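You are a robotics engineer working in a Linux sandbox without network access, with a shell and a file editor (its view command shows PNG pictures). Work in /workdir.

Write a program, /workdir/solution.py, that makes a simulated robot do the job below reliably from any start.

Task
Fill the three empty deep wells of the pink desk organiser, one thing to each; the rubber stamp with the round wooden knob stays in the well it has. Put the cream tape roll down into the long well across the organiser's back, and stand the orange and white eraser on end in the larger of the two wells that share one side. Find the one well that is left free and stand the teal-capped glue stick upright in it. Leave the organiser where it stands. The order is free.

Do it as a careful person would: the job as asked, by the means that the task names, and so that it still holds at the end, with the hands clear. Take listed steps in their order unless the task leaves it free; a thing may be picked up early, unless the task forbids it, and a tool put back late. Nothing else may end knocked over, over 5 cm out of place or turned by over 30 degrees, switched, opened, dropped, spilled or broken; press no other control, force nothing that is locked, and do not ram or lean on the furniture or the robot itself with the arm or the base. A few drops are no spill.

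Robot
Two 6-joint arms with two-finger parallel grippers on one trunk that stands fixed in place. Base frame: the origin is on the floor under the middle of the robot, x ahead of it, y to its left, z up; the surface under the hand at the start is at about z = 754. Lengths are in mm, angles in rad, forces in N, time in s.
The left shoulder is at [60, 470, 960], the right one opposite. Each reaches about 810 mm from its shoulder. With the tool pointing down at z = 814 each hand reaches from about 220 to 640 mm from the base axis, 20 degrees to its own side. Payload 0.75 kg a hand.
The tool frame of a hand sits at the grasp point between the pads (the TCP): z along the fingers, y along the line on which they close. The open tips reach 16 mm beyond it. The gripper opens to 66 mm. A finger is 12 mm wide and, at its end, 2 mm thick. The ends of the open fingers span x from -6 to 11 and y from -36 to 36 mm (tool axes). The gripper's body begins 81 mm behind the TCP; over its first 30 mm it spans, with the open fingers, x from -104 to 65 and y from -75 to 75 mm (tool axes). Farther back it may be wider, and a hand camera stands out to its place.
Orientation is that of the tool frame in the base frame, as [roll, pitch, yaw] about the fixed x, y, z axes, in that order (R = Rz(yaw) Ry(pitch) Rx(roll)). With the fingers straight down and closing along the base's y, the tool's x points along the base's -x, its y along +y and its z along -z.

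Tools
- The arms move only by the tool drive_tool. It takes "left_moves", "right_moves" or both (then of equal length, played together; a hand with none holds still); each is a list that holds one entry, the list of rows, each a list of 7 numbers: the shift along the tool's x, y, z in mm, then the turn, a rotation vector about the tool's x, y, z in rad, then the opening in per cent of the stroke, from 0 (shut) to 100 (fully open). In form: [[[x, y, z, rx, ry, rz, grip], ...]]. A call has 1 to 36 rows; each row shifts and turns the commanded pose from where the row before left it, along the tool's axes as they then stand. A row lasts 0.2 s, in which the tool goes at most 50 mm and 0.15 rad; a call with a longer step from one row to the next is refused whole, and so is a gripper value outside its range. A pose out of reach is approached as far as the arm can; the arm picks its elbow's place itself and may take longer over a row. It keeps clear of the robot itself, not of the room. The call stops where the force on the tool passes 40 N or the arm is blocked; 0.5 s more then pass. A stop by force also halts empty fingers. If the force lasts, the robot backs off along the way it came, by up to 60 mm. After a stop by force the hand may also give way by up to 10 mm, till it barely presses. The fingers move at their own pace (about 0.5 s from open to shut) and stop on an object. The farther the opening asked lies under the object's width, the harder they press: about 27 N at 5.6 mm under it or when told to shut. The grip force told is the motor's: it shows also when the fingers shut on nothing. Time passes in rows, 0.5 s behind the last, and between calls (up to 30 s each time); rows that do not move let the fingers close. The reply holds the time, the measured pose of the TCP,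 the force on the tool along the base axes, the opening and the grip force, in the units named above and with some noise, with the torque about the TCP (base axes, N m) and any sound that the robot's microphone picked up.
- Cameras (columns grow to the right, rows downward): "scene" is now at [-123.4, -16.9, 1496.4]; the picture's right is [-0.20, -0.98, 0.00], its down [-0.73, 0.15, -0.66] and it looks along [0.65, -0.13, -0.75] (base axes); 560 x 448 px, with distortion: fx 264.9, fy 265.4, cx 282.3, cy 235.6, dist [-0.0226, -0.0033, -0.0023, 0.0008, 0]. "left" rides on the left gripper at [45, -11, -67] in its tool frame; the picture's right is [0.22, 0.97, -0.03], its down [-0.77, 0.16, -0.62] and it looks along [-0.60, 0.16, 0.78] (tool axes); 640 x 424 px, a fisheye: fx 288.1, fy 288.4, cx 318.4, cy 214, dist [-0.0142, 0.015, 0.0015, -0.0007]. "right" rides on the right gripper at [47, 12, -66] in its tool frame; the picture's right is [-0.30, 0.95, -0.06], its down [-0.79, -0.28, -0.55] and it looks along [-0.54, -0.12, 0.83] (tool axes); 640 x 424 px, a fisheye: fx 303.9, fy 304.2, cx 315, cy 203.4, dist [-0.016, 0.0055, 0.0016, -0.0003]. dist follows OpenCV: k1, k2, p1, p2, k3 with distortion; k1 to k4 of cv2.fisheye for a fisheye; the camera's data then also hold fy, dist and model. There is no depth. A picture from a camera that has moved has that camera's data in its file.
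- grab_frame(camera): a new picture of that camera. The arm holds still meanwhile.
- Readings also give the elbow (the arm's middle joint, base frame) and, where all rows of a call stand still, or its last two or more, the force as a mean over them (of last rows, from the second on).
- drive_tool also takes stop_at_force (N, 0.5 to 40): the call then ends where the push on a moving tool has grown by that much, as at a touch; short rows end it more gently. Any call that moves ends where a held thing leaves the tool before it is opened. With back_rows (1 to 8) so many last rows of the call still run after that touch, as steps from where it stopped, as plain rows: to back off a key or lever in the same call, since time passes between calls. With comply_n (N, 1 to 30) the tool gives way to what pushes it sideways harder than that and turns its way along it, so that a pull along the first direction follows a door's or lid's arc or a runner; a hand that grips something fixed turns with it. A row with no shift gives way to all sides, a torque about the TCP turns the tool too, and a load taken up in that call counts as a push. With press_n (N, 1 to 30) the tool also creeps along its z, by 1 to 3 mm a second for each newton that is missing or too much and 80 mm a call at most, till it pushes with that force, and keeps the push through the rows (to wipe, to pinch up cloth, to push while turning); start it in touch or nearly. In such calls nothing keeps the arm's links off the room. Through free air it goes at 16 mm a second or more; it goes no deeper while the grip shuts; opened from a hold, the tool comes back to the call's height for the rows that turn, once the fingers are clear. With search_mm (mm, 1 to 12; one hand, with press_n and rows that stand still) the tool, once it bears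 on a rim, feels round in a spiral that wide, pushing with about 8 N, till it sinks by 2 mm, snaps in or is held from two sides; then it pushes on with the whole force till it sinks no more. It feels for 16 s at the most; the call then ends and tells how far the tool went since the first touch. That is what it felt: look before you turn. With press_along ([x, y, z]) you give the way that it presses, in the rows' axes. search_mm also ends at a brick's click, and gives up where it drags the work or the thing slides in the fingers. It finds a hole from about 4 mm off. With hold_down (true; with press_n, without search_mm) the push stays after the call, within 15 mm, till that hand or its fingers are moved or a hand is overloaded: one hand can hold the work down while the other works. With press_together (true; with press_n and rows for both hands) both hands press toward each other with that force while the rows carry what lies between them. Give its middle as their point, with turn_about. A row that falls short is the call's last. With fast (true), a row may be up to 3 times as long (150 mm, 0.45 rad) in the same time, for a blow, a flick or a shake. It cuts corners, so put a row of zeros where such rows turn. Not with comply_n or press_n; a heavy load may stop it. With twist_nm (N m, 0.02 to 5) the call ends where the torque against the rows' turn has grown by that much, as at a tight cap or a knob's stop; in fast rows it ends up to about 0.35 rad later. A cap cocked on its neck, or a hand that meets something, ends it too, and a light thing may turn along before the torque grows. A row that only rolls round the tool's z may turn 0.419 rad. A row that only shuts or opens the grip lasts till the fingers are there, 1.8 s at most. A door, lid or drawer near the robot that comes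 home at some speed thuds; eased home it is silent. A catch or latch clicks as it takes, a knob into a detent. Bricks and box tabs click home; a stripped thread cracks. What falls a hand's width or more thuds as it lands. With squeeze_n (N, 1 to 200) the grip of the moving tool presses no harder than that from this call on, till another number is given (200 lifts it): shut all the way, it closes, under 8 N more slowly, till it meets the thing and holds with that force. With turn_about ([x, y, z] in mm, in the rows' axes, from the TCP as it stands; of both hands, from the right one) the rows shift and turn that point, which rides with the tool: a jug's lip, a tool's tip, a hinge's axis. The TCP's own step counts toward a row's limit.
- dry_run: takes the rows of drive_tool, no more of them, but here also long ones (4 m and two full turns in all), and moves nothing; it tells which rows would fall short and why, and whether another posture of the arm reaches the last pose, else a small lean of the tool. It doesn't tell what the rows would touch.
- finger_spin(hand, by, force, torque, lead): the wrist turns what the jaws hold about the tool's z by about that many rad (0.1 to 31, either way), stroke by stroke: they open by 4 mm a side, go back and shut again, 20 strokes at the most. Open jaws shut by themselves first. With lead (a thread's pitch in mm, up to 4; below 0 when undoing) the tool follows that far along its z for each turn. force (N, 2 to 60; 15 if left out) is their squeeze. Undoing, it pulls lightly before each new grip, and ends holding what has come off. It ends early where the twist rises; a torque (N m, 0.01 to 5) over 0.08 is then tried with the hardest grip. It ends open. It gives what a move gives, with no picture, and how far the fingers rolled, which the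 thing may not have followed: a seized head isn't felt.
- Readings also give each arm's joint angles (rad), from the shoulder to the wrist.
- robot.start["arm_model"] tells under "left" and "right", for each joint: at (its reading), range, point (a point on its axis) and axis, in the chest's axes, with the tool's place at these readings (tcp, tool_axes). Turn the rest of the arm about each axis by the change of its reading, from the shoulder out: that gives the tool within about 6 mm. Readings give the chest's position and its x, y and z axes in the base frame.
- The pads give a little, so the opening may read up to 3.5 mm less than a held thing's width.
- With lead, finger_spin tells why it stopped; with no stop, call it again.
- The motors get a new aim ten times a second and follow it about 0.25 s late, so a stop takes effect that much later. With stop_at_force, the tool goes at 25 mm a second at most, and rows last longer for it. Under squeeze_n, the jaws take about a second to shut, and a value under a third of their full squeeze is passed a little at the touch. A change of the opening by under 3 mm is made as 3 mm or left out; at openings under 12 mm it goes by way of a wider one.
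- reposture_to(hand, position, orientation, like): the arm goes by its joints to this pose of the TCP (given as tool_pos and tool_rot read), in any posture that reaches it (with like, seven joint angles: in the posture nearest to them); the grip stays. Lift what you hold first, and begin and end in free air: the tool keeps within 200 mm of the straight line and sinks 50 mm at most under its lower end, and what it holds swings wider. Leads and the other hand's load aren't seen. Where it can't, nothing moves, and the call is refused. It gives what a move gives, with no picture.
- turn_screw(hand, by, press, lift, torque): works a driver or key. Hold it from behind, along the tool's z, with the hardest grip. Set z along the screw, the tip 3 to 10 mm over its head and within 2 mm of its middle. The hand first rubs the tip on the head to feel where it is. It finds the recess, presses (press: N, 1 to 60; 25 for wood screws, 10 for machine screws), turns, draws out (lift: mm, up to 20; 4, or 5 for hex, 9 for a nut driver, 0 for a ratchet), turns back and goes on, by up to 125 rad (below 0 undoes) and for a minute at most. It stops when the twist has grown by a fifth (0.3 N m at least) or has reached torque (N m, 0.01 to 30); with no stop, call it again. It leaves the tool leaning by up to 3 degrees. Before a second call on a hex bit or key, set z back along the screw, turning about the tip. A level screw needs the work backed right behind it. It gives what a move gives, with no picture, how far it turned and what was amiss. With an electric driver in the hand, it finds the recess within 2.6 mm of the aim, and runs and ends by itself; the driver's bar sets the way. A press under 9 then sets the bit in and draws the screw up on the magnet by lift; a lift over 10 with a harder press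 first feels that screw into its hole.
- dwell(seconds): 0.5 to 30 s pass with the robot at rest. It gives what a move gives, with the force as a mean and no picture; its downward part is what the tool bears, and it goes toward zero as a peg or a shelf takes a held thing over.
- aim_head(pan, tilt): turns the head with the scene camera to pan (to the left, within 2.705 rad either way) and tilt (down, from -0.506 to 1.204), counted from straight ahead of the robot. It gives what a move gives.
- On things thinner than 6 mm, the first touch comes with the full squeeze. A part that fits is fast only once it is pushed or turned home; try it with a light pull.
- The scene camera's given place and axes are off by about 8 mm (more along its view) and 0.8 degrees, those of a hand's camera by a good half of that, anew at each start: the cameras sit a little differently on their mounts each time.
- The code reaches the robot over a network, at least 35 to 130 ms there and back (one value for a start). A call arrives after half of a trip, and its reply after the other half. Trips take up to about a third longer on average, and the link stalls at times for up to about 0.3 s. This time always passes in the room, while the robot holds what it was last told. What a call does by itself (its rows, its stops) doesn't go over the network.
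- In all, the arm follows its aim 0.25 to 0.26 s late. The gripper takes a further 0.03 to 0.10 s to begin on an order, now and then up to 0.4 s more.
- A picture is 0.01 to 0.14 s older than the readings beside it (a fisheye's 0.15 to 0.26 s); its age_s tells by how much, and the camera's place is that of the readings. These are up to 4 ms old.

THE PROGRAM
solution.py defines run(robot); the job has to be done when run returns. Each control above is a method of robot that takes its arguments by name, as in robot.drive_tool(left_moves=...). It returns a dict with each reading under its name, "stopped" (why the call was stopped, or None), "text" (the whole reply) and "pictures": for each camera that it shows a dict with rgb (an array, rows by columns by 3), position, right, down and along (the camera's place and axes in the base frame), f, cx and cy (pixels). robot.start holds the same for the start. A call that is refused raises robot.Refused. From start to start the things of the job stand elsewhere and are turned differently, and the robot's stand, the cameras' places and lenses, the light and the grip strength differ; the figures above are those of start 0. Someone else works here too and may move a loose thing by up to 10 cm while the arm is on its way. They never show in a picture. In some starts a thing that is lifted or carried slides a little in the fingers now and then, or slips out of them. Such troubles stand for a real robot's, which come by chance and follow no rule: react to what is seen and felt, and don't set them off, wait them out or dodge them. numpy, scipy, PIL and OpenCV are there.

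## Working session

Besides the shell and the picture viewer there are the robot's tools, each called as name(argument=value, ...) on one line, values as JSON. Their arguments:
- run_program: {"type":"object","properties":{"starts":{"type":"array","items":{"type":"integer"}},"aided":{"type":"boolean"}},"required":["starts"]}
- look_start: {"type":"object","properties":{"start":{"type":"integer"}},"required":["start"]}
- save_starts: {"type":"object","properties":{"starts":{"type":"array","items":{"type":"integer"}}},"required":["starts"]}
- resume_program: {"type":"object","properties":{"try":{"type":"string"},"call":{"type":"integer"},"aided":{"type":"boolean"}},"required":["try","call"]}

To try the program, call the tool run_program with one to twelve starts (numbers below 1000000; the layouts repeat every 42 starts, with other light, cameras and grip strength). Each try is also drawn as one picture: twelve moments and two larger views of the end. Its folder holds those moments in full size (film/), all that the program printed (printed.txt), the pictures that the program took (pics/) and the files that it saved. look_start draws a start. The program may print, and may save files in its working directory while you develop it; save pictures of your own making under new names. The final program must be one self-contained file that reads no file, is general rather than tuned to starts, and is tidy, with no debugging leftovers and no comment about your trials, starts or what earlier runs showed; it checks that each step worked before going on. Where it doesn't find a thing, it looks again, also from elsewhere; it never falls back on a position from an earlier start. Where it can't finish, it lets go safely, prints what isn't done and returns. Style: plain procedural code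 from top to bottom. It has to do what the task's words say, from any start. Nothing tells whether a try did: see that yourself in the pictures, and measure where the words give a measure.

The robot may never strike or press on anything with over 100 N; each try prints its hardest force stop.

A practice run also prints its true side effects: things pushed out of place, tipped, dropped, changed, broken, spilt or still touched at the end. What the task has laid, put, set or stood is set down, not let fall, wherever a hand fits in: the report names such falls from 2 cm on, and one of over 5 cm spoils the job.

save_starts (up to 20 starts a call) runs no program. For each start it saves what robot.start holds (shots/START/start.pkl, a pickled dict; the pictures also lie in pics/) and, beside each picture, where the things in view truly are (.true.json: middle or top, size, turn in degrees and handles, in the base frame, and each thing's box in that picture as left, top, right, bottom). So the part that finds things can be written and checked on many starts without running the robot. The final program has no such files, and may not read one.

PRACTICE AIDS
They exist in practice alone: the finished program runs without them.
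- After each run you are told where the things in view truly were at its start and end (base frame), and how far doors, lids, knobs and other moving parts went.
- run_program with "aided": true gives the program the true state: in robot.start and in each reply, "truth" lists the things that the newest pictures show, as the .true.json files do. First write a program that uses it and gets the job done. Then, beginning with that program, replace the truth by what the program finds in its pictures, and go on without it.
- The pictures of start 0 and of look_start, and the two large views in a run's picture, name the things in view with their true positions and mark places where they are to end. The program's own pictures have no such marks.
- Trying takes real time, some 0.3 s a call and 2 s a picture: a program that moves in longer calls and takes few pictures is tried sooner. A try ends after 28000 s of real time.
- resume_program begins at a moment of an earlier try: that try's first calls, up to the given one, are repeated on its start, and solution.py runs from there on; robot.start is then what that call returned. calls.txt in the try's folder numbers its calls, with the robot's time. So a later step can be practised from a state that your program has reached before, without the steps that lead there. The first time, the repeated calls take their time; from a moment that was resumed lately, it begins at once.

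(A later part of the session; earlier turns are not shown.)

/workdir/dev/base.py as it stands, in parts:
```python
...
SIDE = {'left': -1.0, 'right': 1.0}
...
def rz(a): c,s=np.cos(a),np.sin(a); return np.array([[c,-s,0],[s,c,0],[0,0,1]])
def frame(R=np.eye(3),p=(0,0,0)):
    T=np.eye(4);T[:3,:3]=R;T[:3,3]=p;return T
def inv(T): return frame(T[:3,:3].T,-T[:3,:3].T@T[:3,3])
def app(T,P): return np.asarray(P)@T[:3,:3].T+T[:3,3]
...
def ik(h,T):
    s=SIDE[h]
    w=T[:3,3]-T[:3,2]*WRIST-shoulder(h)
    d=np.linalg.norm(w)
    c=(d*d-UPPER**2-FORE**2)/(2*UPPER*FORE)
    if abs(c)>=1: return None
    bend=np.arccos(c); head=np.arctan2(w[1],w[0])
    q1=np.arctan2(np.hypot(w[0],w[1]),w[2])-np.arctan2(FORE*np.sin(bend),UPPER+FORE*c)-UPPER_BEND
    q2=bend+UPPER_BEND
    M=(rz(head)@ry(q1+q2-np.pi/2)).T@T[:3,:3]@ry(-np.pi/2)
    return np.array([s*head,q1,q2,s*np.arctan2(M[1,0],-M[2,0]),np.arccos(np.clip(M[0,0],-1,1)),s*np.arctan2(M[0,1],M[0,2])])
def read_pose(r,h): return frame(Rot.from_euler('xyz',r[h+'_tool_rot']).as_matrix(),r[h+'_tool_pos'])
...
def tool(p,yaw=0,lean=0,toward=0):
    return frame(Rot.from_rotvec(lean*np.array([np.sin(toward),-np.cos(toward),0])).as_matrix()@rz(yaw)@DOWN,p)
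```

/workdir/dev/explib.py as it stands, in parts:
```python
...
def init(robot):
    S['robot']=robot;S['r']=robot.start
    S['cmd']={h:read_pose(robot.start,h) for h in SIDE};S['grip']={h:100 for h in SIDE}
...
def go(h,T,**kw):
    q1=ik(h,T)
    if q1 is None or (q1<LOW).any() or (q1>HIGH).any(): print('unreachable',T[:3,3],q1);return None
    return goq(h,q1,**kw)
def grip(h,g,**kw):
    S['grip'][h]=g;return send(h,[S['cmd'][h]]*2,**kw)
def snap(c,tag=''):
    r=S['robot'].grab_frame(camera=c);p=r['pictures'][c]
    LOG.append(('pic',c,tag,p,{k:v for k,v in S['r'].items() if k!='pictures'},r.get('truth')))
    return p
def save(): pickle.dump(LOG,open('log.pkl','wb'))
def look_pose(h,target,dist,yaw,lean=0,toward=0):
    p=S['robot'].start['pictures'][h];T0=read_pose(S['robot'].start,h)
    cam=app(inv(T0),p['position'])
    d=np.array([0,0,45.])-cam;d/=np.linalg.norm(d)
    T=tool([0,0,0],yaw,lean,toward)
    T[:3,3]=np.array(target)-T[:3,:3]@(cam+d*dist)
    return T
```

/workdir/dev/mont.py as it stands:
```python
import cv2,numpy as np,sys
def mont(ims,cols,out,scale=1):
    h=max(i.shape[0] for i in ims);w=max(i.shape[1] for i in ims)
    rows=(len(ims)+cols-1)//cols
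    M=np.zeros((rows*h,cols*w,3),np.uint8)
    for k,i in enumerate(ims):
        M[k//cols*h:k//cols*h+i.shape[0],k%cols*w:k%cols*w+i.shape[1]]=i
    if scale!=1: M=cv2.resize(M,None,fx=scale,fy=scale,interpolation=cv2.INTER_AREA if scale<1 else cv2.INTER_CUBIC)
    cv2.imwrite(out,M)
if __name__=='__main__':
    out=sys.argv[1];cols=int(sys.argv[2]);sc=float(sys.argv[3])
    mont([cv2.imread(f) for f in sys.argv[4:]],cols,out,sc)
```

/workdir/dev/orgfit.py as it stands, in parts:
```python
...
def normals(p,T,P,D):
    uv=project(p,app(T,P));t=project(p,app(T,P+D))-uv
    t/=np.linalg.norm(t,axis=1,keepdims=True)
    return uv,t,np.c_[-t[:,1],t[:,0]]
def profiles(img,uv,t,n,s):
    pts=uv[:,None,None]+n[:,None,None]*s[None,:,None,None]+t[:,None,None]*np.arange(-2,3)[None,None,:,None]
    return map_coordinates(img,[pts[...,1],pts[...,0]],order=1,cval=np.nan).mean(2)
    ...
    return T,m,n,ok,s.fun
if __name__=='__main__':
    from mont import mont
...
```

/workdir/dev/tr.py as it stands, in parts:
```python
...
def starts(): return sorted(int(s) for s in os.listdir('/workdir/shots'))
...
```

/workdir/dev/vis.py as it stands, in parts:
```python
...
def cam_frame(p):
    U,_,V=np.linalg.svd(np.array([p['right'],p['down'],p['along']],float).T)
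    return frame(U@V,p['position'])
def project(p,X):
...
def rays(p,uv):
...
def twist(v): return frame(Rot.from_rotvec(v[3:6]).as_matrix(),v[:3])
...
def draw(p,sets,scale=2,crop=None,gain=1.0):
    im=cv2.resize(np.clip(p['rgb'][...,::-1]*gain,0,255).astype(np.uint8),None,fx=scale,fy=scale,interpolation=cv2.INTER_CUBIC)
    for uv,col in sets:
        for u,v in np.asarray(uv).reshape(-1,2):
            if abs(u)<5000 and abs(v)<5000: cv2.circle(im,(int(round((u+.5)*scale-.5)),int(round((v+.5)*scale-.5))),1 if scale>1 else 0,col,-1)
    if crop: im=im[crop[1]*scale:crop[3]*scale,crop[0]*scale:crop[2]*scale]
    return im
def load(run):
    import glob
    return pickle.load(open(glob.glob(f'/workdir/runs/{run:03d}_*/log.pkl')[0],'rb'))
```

View /workdir/dev/m1.png

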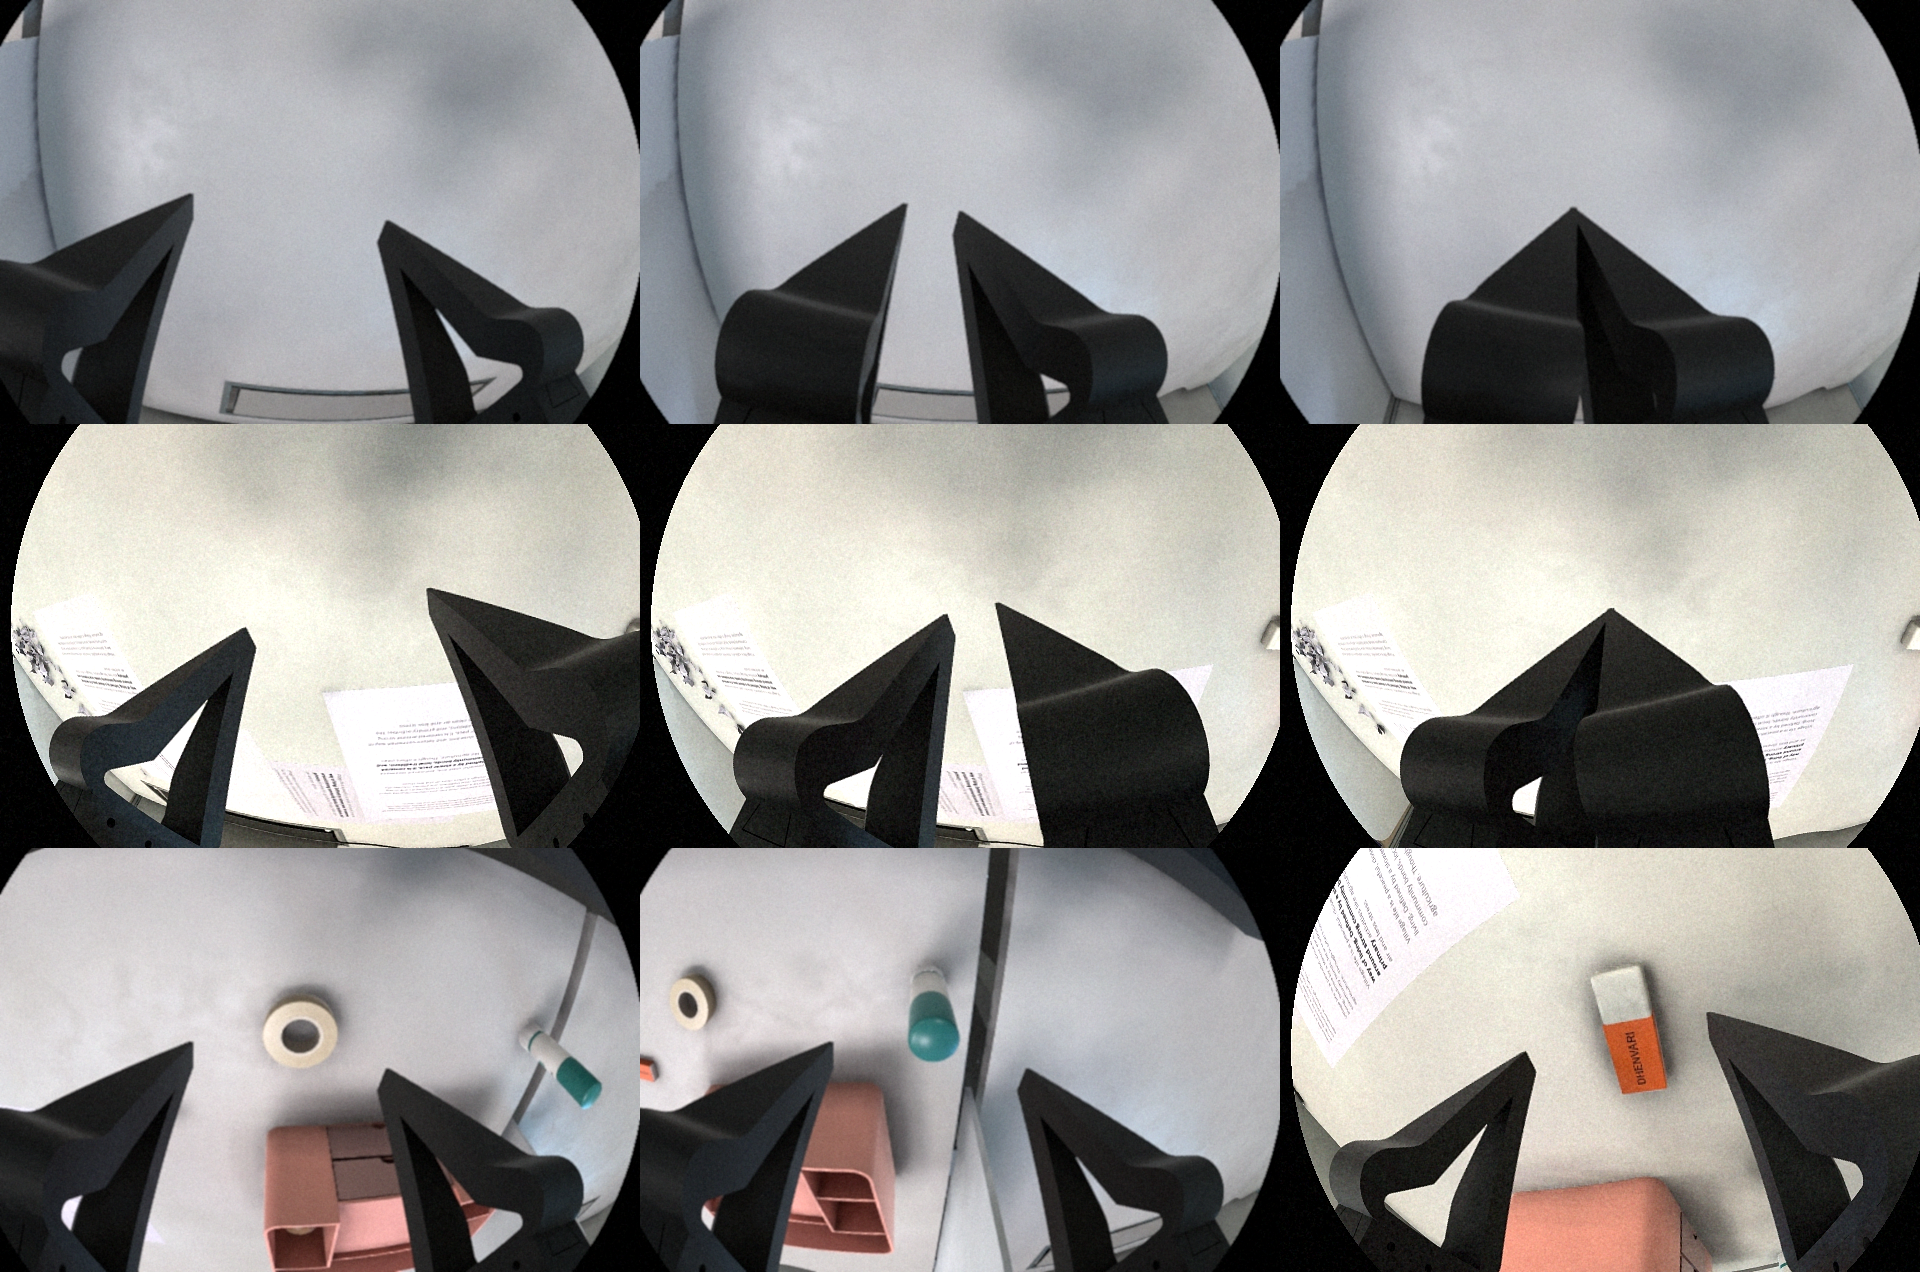

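```bash
cd /workdir; cat > dev/e2.py <<'E'
def run(robot):
    init(robot)
    go('right',tool([380,-330,1080],0.3))
    T=tool([370,-70,880],-1.05,1.25,-1.05)
    go('left',frame(p=[0,0,100])@T)
    go('left',T)
    grip('left',30)
    mid=app(T,[0,0,-25])
    go('right',look_pose('right',mid,215,0.52,-0.35,0.52))
    for a in (0,-0.785,-1.571,-2.356,-3.0,0.785,1.571,2.356):
        go('left',T@frame(rz(a)));snap('right','hand');snap('left','own')
    go('left',T)
    grip('left',100);snap('right','hand')
    go('right',look_pose('right',app(T,[0,0,-100]),300,0.52,-0.35,0.52))
    for a in (0,-1.571,1.571):
        go('left',T@frame(rz(a)));snap('right','far');snap('scene','sc')
    save()
E
cat dev/base.py dev/explib.py dev/e2.py > solution.py
```

```text
(no output)
```

run_program(starts=[1], aided=true)

```text
start 1: the program ran to its end; ended at 8 s after 26 calls; force stops 0; side effects: none; picture: runs/006_start1/film.png
truly, at the start (base frame, mm): tape roll middle [352.0, 74.0, 764.0], turned 18.0 degrees; glue stick middle [320.0, 284.0, 804.0], turned 86.0 degrees; pink organiser small well top [441.0, 236.0, 760.0], turned -80.0 degrees; eraser middle [443.0, -49.0, 762.0], turned -91.0 degrees; upper drawer of the pink organiser middle [473.0, 167.0, 812.0], slid to 0.0 (shut 0.0, open 72.0); desk organiser middle [506.0, 173.0, 806.0], turned -80.0 degrees; lower drawer of the pink organiser middle [473.0, 167.0, 772.0], slid to 0.0 (shut 0.0, open 72.0); printed sheet middle [579.0, -648.0, 756.0], its own corners [[419.0, -562.0, 756.0], [444.0, -770.0, 756.0], [739.0, -734.0, 756.0], [714.0, -526.0, 756.0]], 100% lying open; rubber stamp middle [497.0, 97.0, 799.0], turned 10.0 degrees; printed sheet middle [739.0, -503.0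, 756.0], its own corners [[579.0, -417.0, 756.0], [604.0, -625.0, 757.0], [899.0, -589.0, 763.0], [874.0, -381.0, 756.0]], 100% lying open
truly, at the end (base frame, mm): tape roll middle [352.0, 74.0, 764.0], turned 18.0 degrees; glue stick middle [320.0, 284.0, 804.0], turned 86.0 degrees; pink organiser small well top [441.0, 236.0, 760.0], turned -80.0 degrees; eraser middle [443.0, -49.0, 762.0], turned -91.0 degrees; upper drawer of the pink organiser middle [473.0, 167.0, 812.0], slid to 0.0 (shut 0.0, open 72.0); desk organiser middle [506.0, 173.0, 806.0], turned -80.0 degrees; lower drawer of the pink organiser middle [473.0, 167.0, 772.0], slid to 0.0 (shut 0.0, open 72.0); rubber stamp middle [497.0, 97.0, 799.0], turned 10.0 degrees; printed sheet middle [639.0, -205.0, 756.0], its own corners [[476.0, -124.0, 756.0], [508.0, -331.0, 758.0], [801.0, -284.0, 764.0], [769.0, -78.0, 756.0]], 100% lying open
truly, parts that move: upper drawer of the pink organiser slides from 0 (shut) to 72 (open) mm: 0 at the start, 0 to 0 on the way, 0 at the end; lower drawer of the pink organiser slides from 0 (shut) to 72 (open) mm: 0 at the start, 0 to 0 on the way, 0 at the end
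unreachable [370. -70. 980.] [ 1.04950859  0.43896729  1.70724293  3.13974117  0.25461795 -3.13995581]
unreachable [370. -70. 880.] [ 1.04950859  0.64988746  1.7432222   3.14062263  0.50151717 -3.14089704]
unreachable [ 360.20523052  -32.52860428 1019.19918553] None
unreachable [370. -70. 880.] [ 1.04950859  0.64988746  1.7432222   3.14062263  0.50151717 -3.14089704]
unreachable [370. -70. 880.] [ 1.04950859  0.64988746  1.7432222   3.14062263  0.50151717 -2.35589704]
unreachable [370. -70. 880.] [ 1.04950859  0.64988746  1.7432222   3.14062263  0.50151717 -1.56989704]
unreachable [370. -70. 880.] [ 1.04950859  0.64988746  1.7432222   3.14062263  0.50151717 -0.78489704]
unreachable [370. -70. 880.] [ 1.04950859  0.64988746  1.7432222   3.14062263  0.50151717 -0.14089704]
unreachable [370. -70. 880.] [1.04950859 0.64988746 1.7432222  3.14062263 0.50151717 2.35728827]
unreachable [370. -70. 880.] [1.04950859 0.64988746 1.7432222  3.14062263 0.50151717 1.57128827]
unreachable [370. -70. 880.] [1.04950859 0.64988746 1.7432222  3.14062263 0.50151717 0.78628827]
unreachable [370. -70. 880.] [ 1.04950859  0.64988746  1.7432222   3.14062263  0.50151717 -3.14089704]
unreachable [ 314.07133225   37.89848012 1126.72077721] None
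unreachable [370. -70. 880.] [ 1.04950859  0.64988746  1.7432222   3.14062263  0.50151717 -3.14089704]
unreachable [370. -70. 880.] [ 1.04950859  0.64988746  1.7432222   3.14062263  0.50151717 -1.56989704]
unreachable [370. -70. 880.] [1.04950859 0.64988746 1.7432222  3.14062263 0.50151717 1.57128827]
```

```bash
cd /workdir/dev; cat > t.py <<'E'
from vis import *
from mont import mont
L=[e for e in load(6) if e[0]=='pic']
F=[e for e in L if e[2]=='hand'];G=[e for e in L if e[2]=='far']
mont([draw(e[3],[],1,None,1.5) for e in [F[0],F[2],F[6],F[8],G[0],G[1]]],3,'m1.png')
E
python3 t.py
```

```text
(no output)
```

View /workdir/dev/m1.png

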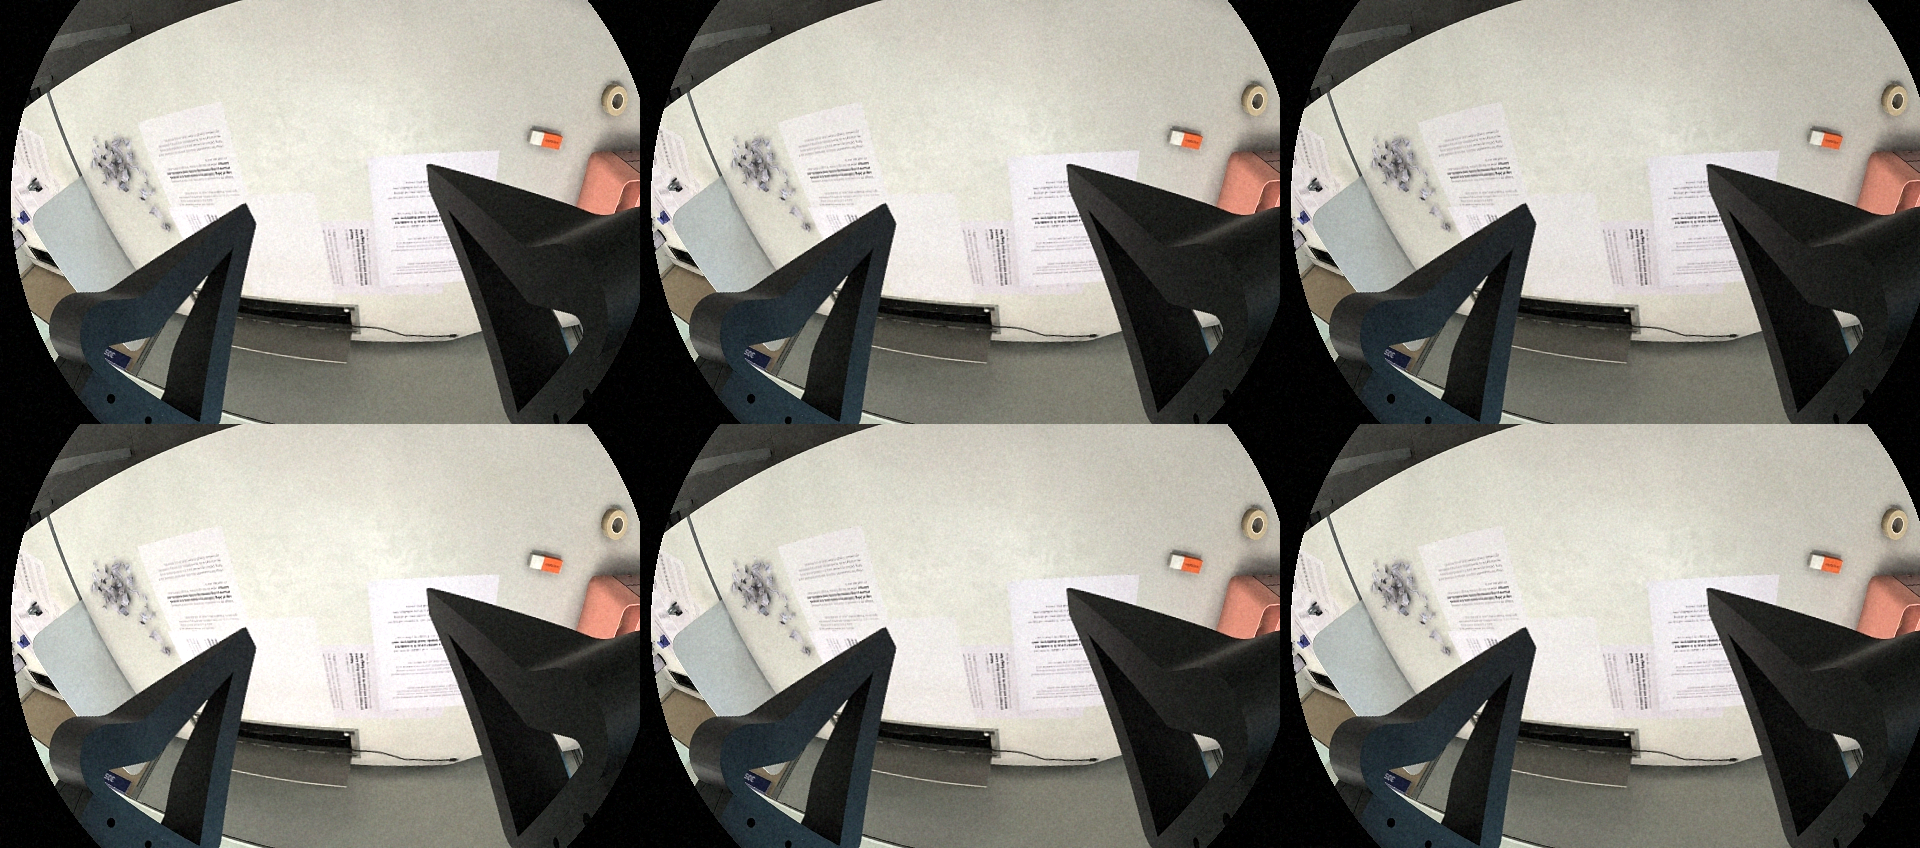

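```bash
cd /workdir; python3 - <<'E'
s=open('dev/base.py').read()
s=s.replace("    return np.array([s*head,q1,q2,s*np.arctan2(M[1,0],-M[2,0]),np.arccos(np.clip(M[0,0],-1,1)),s*np.arctan2(M[0,1],M[0,2])])",
"    b=1.0 if M[2,0]<=0 else -1.0\n    return np.array([s*head,q1,q2,s*np.arctan2(b*M[1,0],-b*M[2,0]),b*np.arccos(np.clip(M[0,0],-1,1)),s*np.arctan2(b*M[0,1],b*M[0,2])])")
open('dev/base.py','w').write(s)
s=open('dev/e2.py').read()
s=s.replace("T=tool([370,-70,880],-1.05,1.25,-1.05)","T=tool([340,-190,880],-1.17,1.35,-1.17)").replace("0.52,-0.35,0.52","0.4,-0.3,0.4").replace("[380,-330,1080]","[340,-400,1080]")
open('dev/e2.py','w').write(s)
E
cat dev/base.py dev/explib.py dev/e2.py > solution.py
cat > dev/fake.py <<'E'
import sys,pickle,os;sys.path.insert(0,'/workdir');os.chdir('/tmp')
import solution
class R:
    start=pickle.load(open(f'/workdir/shots/{sys.argv[1]}/start.pkl','rb'))
    def __getattr__(s,n): return lambda **k:s.start
solution.run(R())
E
python3 dev/fake.py 1
```

```text
unreachable [ 286.43519397  -77.91082203 1117.07778328] None
```

```bash
cd /workdir; sed -i 's/app(T,\[0,0,-100\]),300,0.4,-0.3,0.4/app(T,[0,0,-60]),260,0.4,-0.15,0.4/' dev/e2.py; cat dev/base.py dev/explib.py dev/e2.py > solution.py; python3 dev/fake.py 1
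```

```text
(no output)
```

run_program(starts=[1], aided=true)

```text
start 1: the program ran to its end; ended at 55 s after 42 calls; force stops 0; side effects: none; picture: runs/007_start1/film.png
truly, at the start (base frame, mm): tape roll middle [352.0, 74.0, 764.0], turned 18.0 degrees; glue stick middle [320.0, 284.0, 804.0], turned 86.0 degrees; pink organiser small well top [441.0, 236.0, 760.0], turned -80.0 degrees; eraser middle [443.0, -49.0, 762.0], turned -91.0 degrees; upper drawer of the pink organiser middle [473.0, 167.0, 812.0], slid to 0.0 (shut 0.0, open 72.0); desk organiser middle [506.0, 173.0, 806.0], turned -80.0 degrees; lower drawer of the pink organiser middle [473.0, 167.0, 772.0], slid to 0.0 (shut 0.0, open 72.0); printed sheet middle [579.0, -648.0, 756.0], its own corners [[419.0, -562.0, 756.0], [444.0, -770.0, 756.0], [739.0, -734.0, 756.0], [714.0, -526.0, 756.0]], 100% lying open; rubber stamp middle [497.0, 97.0, 799.0], turned 10.0 degrees; printed sheet middle [739.0, -503.0, 756.0], its own corners [[579.0, -417.0, 756.0], [604.0, -625.0, 757.0], [899.0, -589.0, 763.0], [874.0, -381.0, 756.0]], 100% lying open
truly, at the end (base frame, mm): tape roll middle [352.0, 74.0, 764.0], turned 18.0 degrees; glue stick middle [320.0, 284.0, 804.0], turned 86.0 degrees; eraser middle [443.0, -49.0, 762.0], turned -91.0 degrees; printed sheet middle [639.0, -205.0, 756.0], its own corners [[476.0, -124.0, 756.0], [508.0, -331.0, 758.0], [801.0, -284.0, 764.0], [769.0, -78.0, 756.0]], 100% lying open; rubber stamp middle [497.0, 97.0, 799.0], turned 10.0 degrees; upper drawer of the pink organiser middle [473.0, 167.0, 812.0], slid to 0.0 (shut 0.0, open 72.0); lower drawer of the pink organiser middle [473.0, 167.0, 772.0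], slid to 0.0 (shut 0.0, open 72.0); desk organiser middle [506.0, 173.0, 806.0], turned -80.0 degrees; printed sheet middle [732.0, -303.0, 756.0], its own corners [[646.0, -463.0, 756.0], [854.0, -437.0, 756.0], [818.0, -142.0, 756.0], [610.0, -168.0, 756.0]], 100% lying open
truly, parts that move: upper drawer of the pink organiser slides from 0 (shut) to 72 (open) mm: 0 at the start, 0 to 0 on the way, 0 at the end; lower drawer of the pink organiser slides from 0 (shut) to 72 (open) mm: 0 at the start, 0 to 0 on the way, 0 at the end
```

```bash
cd /workdir/dev; sed -i 's/load(6)/load(7)/' t.py; python3 t.py
```

```text
(no output)
```

View /workdir/dev/m1.png

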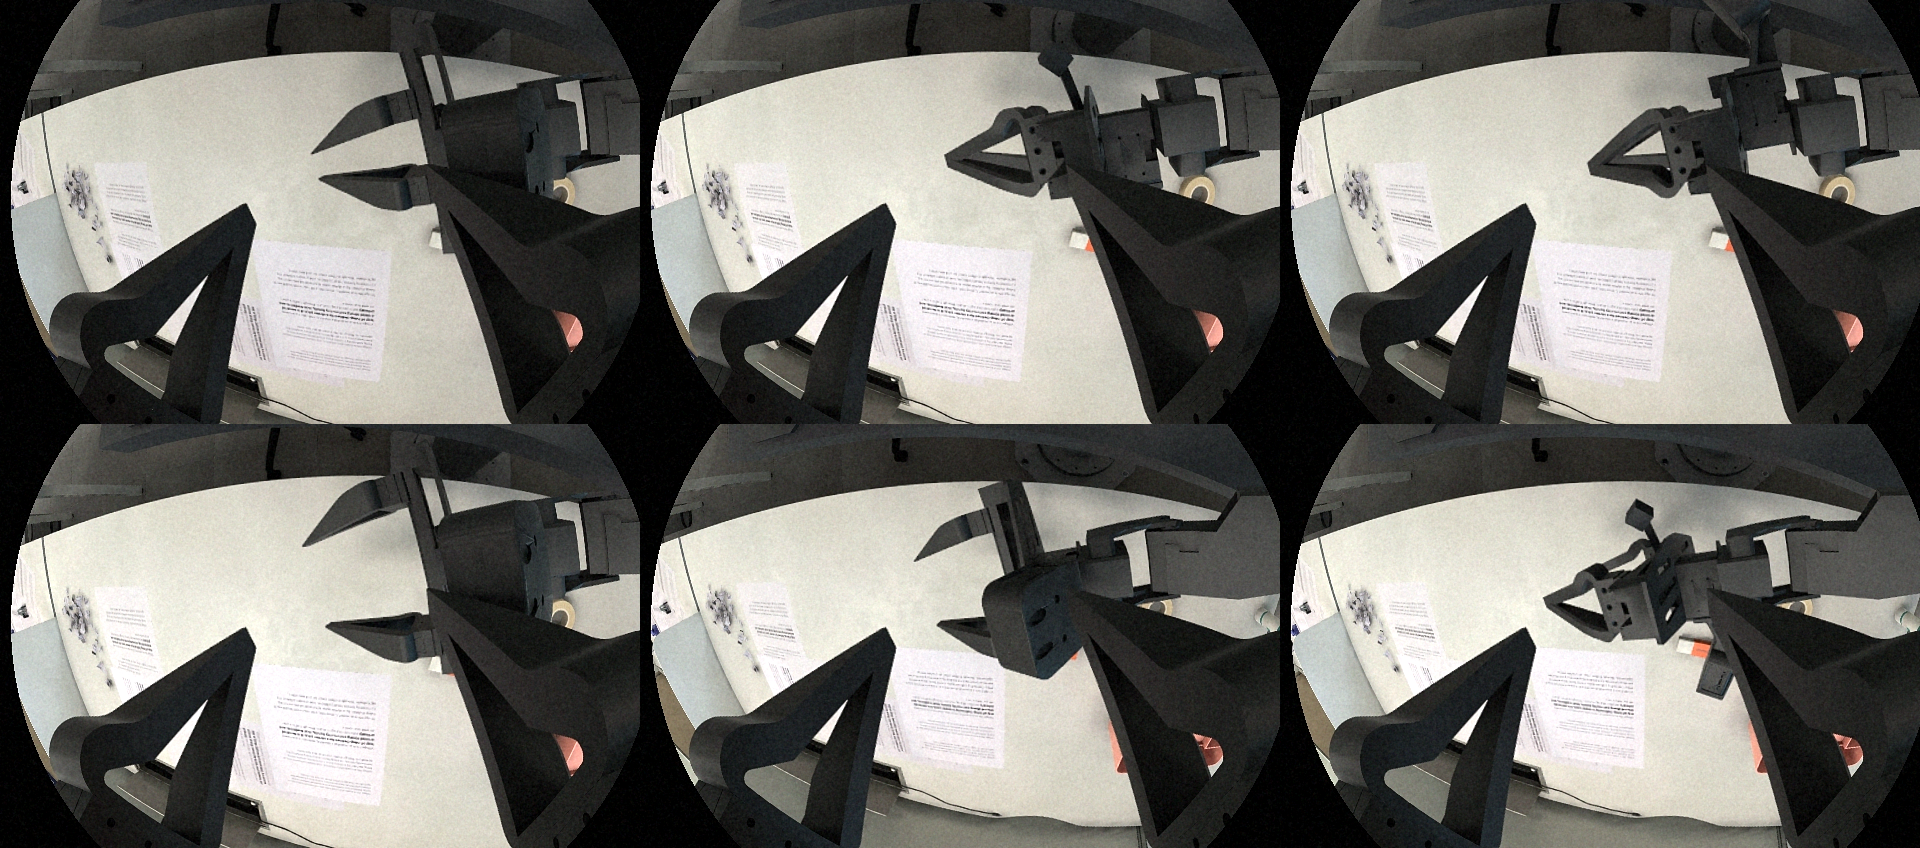

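```bash
cd /workdir/dev; cat > t.py <<'E'
from vis import *
from mont import mont
L=[e for e in load(7) if e[0]=='pic']
F=[e for e in L if e[2]=='hand']
def rect(e,ax,off,sc=5,zr=(-130,30),ur=(-70,70)):
    T=inv(cam_frame(e[3]))@read_pose(e[4],'left')
    print(inv(T)[:3,3].round(0),e[4]['left_grip_width'])
    Z,U=np.meshgrid(np.arange(*zr,1/sc),np.arange(*ur,1/sc))
    P=np.stack([U,0*U+off,Z] if ax=='x' else [0*U+off,U,Z],-1)
    uv=project(e[3],app(T,P)).astype(np.float32)
    g=(255*(e[3]['rgb'][...,::-1]/255.)**0.55).astype(np.uint8)
    im=cv2.remap(g,uv[...,0],uv[...,1],cv2.INTER_CUBIC)
    for z in range(*zr,10):
        for u in range(*ur,10): cv2.circle(im,((z-zr[0])*sc,(u-ur[0])*sc),2 if z==0 or u==0 else 1,(0,0,255),-1)
        cv2.putText(im,str(z),((z-zr[0])*sc-10,12),0,.4,(255,0,0))
    for u in range(*ur,10): cv2.putText(im,ax+str(u),(im.shape[1]-45,(u-ur[0])*sc+4),0,.4,(255,0,0))
    return im
mont([rect(F[0],'y',0),rect(F[4],'y',0),rect(F[2],'x',-15),rect(F[6],'x',15)],2,'m1.png')
E
python3 t.py
```

```text
[-198.  -29. -104.] 19.9
[ 199.   -4. -104.] 19.9
[  25. -198. -104.] 19.9
[ -26.  198. -104.] 19.9
```

View /workdir/dev/m1.png

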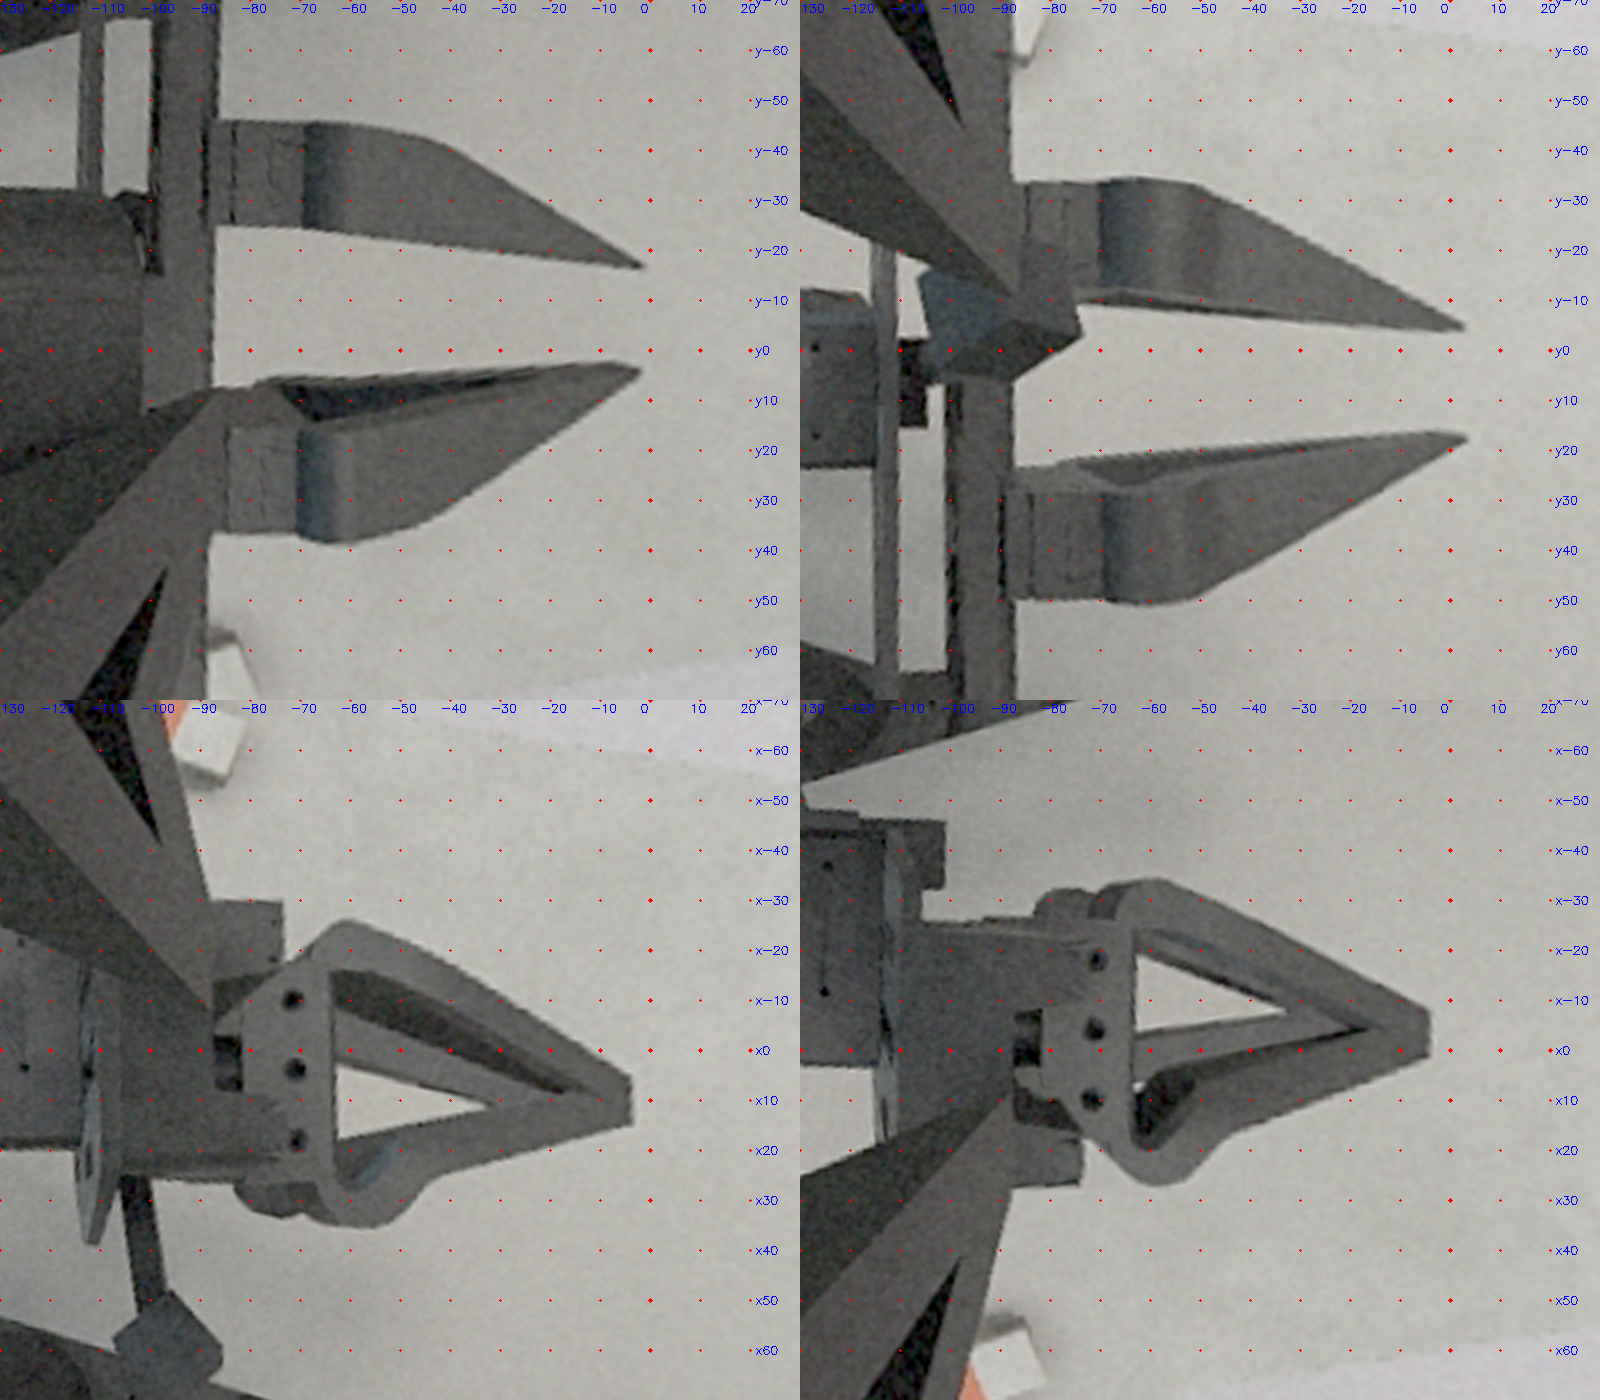

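```bash
cd /workdir/dev; pip list 2>/dev/null | tr -s ' ' | tr '\n' ';'; echo; cat > t.py <<'E'
from vis import *
from mont import mont
L=[e for e in load(5) if e[0]=='pic']
F=[e for e in L if e[2]=='fing'];Ob=[e for e in L if e[2]=='obj']
def tri(obs):
    A=[];b=[]
    for e,s,uv in obs:
        M=inv(read_pose(e[4],e[1]))@cam_frame(e[3]);d=M[:3,:3]@rays(e[3],uv);o=M[:3,3].copy()
        d=d*[1,s,1];o=o*[1,s,1]-[0,e[4][e[1]+'_grip_width']/2,0]
        Q=np.eye(3)-np.outer(d,d);A.append(Q);b.append(Q@o)
    x=np.linalg.lstsq(np.vstack(A),np.concatenate(b),rcond=None);return x[0].round(1),x[1]
print(tri([(F[0],-1,(192,194)),(F[0],1,(386,220)),(F[3],-1,(266,204)),(F[3],1,(319,211))]))
print(tri([(F[0],-1,(193,217)),(F[0],1,(377,242)),(F[3],1,(312,235))]))
print(tri([(F[7],-1,(247,204)),(F[7],1,(427,165)),(F[10],-1,(307,190)),(F[10],1,(356,179))]))
print(tri([(F[7],-1,(255,224)),(F[7],1,(429,187)),(F[10],-1,(315,212))]))
mont([draw(Ob[5][3],[],5,(280,100,420,260),1.3),draw(Ob[4][3],[],5,(270,90,410,250),1.3),draw(Ob[3][3],[],5,(230,80,370,240),1.5)],3,'m1.png',0.75)
E
python3 t.py
```

```text
(array([ 1.1,  1.3, 21.6]), array([2.14958149]))
(array([-8.7,  0.9, 21.4]), array([2.71771773]))
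(array([ 3.4,  0.9, 18.8]), array([0.70990014]))
(array([-5.4,  0.8, 17.6]), array([0.93836019]))
```

View /workdir/dev/m1.png

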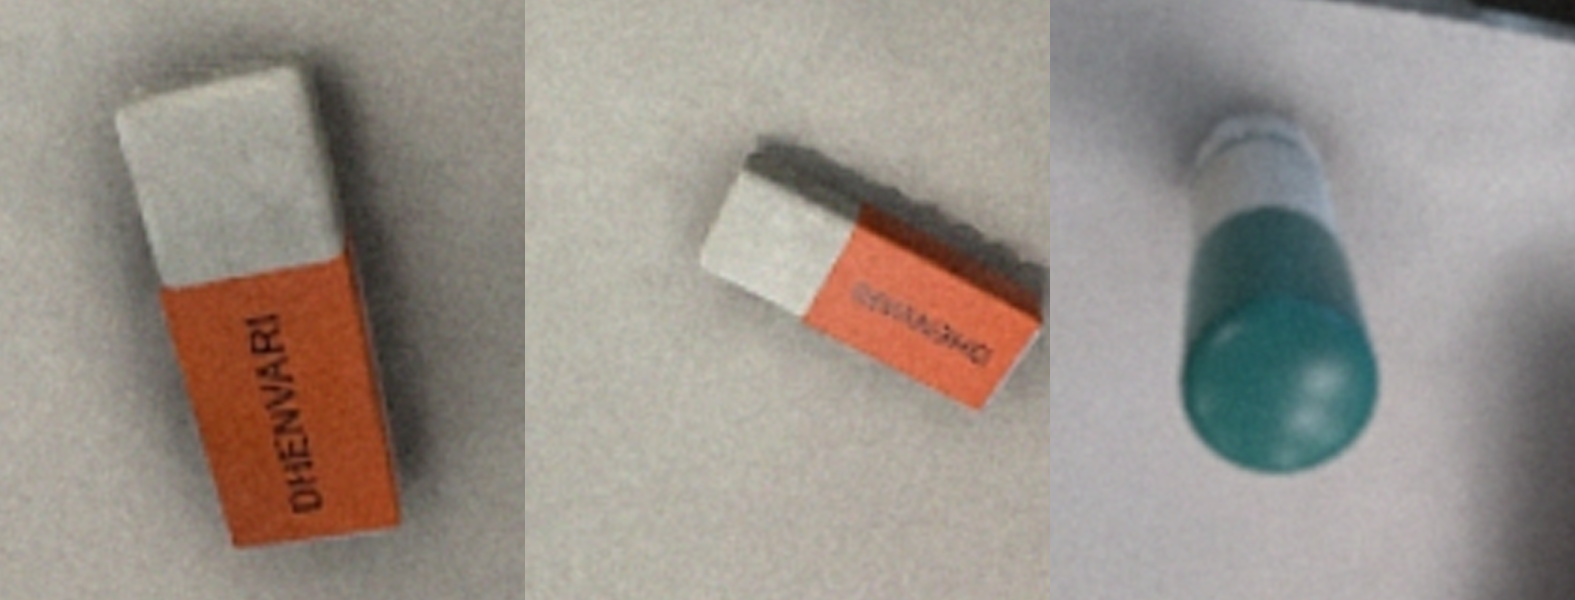

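```bash
cd /workdir/dev; cat > fingfit.py <<'E'
from vis import *
from tr import *
from mont import mont
np.set_printoptions(suppress=True,linewidth=200)
def fmodel(par,w,near=None):
    zt,xa,xb,yi,yo,sxa,sxb,syi,syo=par
    P=[];D=[];I=[]
    for s in (-1,1):
        S=np.array([1,s,1]);o=np.array([0,s*w/2,0])
        d=np.linspace(2,34,12)[:,None]
        inside=lambda d:np.array([(xa+xb)/2,(yi+yo)/2,zt])+d*np.array([(sxb-sxa)/2,(syi+syo)/2,-1])
        e=[([xa,yi,zt],[-sxa,syi,-1]) if near!=s else ([xb,yi,zt],[sxb,syi,-1]),([xb,yo,zt],[sxb,syo,-1])]
        for a,b in e:
            P.append((a+d*b)*S+o);D.append(np.tile(b*S,(12,1)));I.append(inside(d)*S+o)
        if near!=s:
            x=np.linspace(xa+1.5,xb-1.5,5)
            P.append(np.c_[x,0*x+yi,0*x+zt]*S+o);D.append(np.tile([1,0,0],(5,1)));I.append(np.c_[x,0*x+yi+3,0*x+zt]*S+o)
    return np.vstack(P),np.vstack(D),np.vstack(I)
from orgfit import normals,profiles
def edges(p,T,P,D,I,reach):
    img=gaussian_filter(p['rgb'].astype(float).mean(2),0.7)
    uv,t,n=normals(p,T,P,D);n*=np.sign(((uv-project(p,app(T,I)))*n).sum(1))[:,None]
    s=np.arange(-reach-1,reach+1.01,0.125);pr=profiles(img,uv,t,n,s)
    g=np.nan_to_num(pr[:,16:]-pr[:,:-16]);j=g.argmax(1)
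    return uv+n*s[8:-8][j][:,None],n,g.max(1)>12
def coarse(p,M,P,D,I):
    img=gaussian_filter(np.log(p['rgb'].astype(float).max(2)+25),1.2)
    T=inv(M);uv,t,n=normals(p,T,P,D);n*=np.sign(((uv-project(p,app(T,I)))*n).sum(1))[:,None]
    g=np.stack(np.meshgrid(np.arange(-11,11.1,1),np.arange(-11,11.1,1),np.arange(-14,14.1,2)),-1).reshape(-1,3)
    U=project(p,app(T,P)[None]-g[:,None])
    f=lambda U:map_coordinates(img,[U[...,1],U[...,0]],order=1,mode='nearest')
    sc=np.clip(f(U+2.5*n)-f(U-2.5*n),-.5,.5).mean(1)
    return np.r_[g[sc.argmax()],0,0,0]
SIG=np.array([3,3,4,.005,.005,.005])
def fit_cam(obs,par,v=None):
    if v is None: v=coarse(obs[0][0],obs[0][1],*fmodel(par,obs[0][2]))
    for reach in (5,2.5):
        E=[edges(p,inv(M@twist(v)),*fmodel(par,w,near),reach) for p,M,w,near in obs]
        v=least_squares(lambda v:resid(obs,E,par,v),v,loss='cauchy',f_scale=3,x_scale=SIG).x
    return v,E
def resid(obs,E,par,v):
    return np.concatenate([((project(p,app(inv(M@twist(v)),fmodel(par,w,near)[0]))-m)*n).sum(1)[ok]/0.3 for (p,M,w,near),(m,n,ok) in zip(obs,E)]+[v/SIG])
if __name__=='__main__':
    G=[]
    F=[e for e in load(5) if e[0]=='pic' and e[2]=='fing']
    for h,near in (('left',-1),('right',1)):
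        G.append([(e[3],inv(read_pose(e[4],h))@cam_frame(e[3]),e[4][h+'_grip_width'],near if e[4][h+'_grip_width']<20 else None) for e in F if e[1]==h and e[4][h+'_grip_width']>10 and e[4][h+'_grip_width']!=33])
    for s in starts():
        d=start(s)
        for h in SIDE: G.append([(d['pictures'][h],inv(read_pose(d,h))@cam_frame(d['pictures'][h]),d[h+'_grip_width'],None)])
    par=np.array([16,-2,7.5,0.3,1.5,.5,.29,.1,.6]);V=[None]*len(G)
    for it in range(5):
        R=[fit_cam(g,par,v if it!=2 else None) for g,v in zip(G,V)];V=[r[0] for r in R]
        H=np.zeros((9,9));b=np.zeros(9);med=[]
        for g,(v,E) in zip(G,R):
            r=resid(g,E,par,v);med.append(np.median(np.abs(r))*.3);w=1/np.sqrt(1+(r/3)**2)
            Jp=np.array([(resid(g,E,par+1e-4*e,v)-r)/1e-4 for e in np.eye(9)]).T*w[:,None];Jv=np.array([(resid(g,E,par,v+1e-5*e)-r)/1e-5 for e in np.eye(6)]).T*w[:,None]
            Jp=Jp-Jv@np.linalg.lstsq(Jv,Jp,rcond=None)[0];H+=Jp.T@Jp;b+=Jp.T@(r*w)
        par=par-np.linalg.solve(H,b);print(par.round(3),np.median(med).round(3),np.max(med).round(3))
    print('sd',np.sqrt(np.diag(np.linalg.inv(H))).round(3))
    V=np.array(V);print(V.mean(0).round(4),V.std(0).round(4),np.abs(V).max(0).round(4));print(V[:2].round(4),V[4:6].round(4))
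    Ms=np.array([(g[0][1]@twist(v))[:3,3] for g,v in zip(G,V)]);print(Ms[::2].mean(0),Ms[::2].std(0),Ms[::2].min(0),Ms[::2].max(0),Ms[1::2].mean(0))
    print([int(r[1][0][2].sum()) for r in R])
E
time python3 fingfit.py
```

```text
[15.8   -1.527  7.828  0.2    1.525  0.428  0.299  0.083  0.448] 0.285 1.292
[16.357 -1.322  8.071  0.233  1.88   0.387  0.279  0.076  0.389] 0.259 0.684
[16.525 -1.251  8.351  0.048  1.967  0.372  0.214  0.087  0.406] 0.306 0.498
[16.108 -1.576  8.206  0.013  2.003  0.348  0.206  0.092  0.421] 0.237 0.399
[16.005 -1.595  8.188  0.017  2.05   0.351  0.205  0.095  0.425] 0.097 0.258
sd [0.371 0.335 0.334 0.022 0.06  0.002 0.001 0.001 0.003]
[ 0.0774 -0.0936  0.4026  0.0003  0.0011  0.0007] [2.6973 2.8083 5.0135 0.0048 0.0039 0.0051] [ 7.239   6.1175 12.9187  0.0129  0.0097  0.0209]
[[ 1.1696 -2.1791 -3.2968  0.0105  0.0083 -0.0044]
 [-1.9899 -1.6712 -1.0752  0.0091  0.0077 -0.0059]] [[ 2.2594 -2.3699 -2.8616  0.0083  0.0004 -0.0026]
 [-1.3767 -2.0098 -1.0592  0.0045  0.0026 -0.0035]]
[ 50.47282982 -13.26334734 -68.22344247] [5.60399968 5.05217047 4.25189473] [ 37.23208944 -25.41250001 -78.3340373 ] [ 62.99028114  -3.15547124 -60.22204098] [ 50.09134401  13.26428709 -67.82950698]
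[58, 58, 58, 56, 54, 58, 53, 55, 58, 53, 55, 57, 52, 58, 57, 49, 53, 57, 50, 46, 57, 41, 55, 57, 56, 57, 57, 56, 54, 58, 55, 34, 56, 53, 56, 57, 58, 49, 57, 58, 58, 56, 53, 53, 50, 56, 42, 55, 49, 48, 28, 45, 50, 58, 57, 58, 58, 54, 57, 55, 58, 53, 56, 53, 57, 54, 54, 52, 58, 56, 57, 50, 53, 56, 53, 55, 57, 57, 52, 55, 52, 58, 57, 52, 57, 56, 58, 56, 58, 58, 57, 56, 50, 55, 56, 49, 54, 51, 57, 54, 51, 55, 56, 56, 58, 54, 54, 54, 56, 56, 57, 43, 58, 58]
real	0m49.352s
user	0m47.266s
sys	0m2.188s
```

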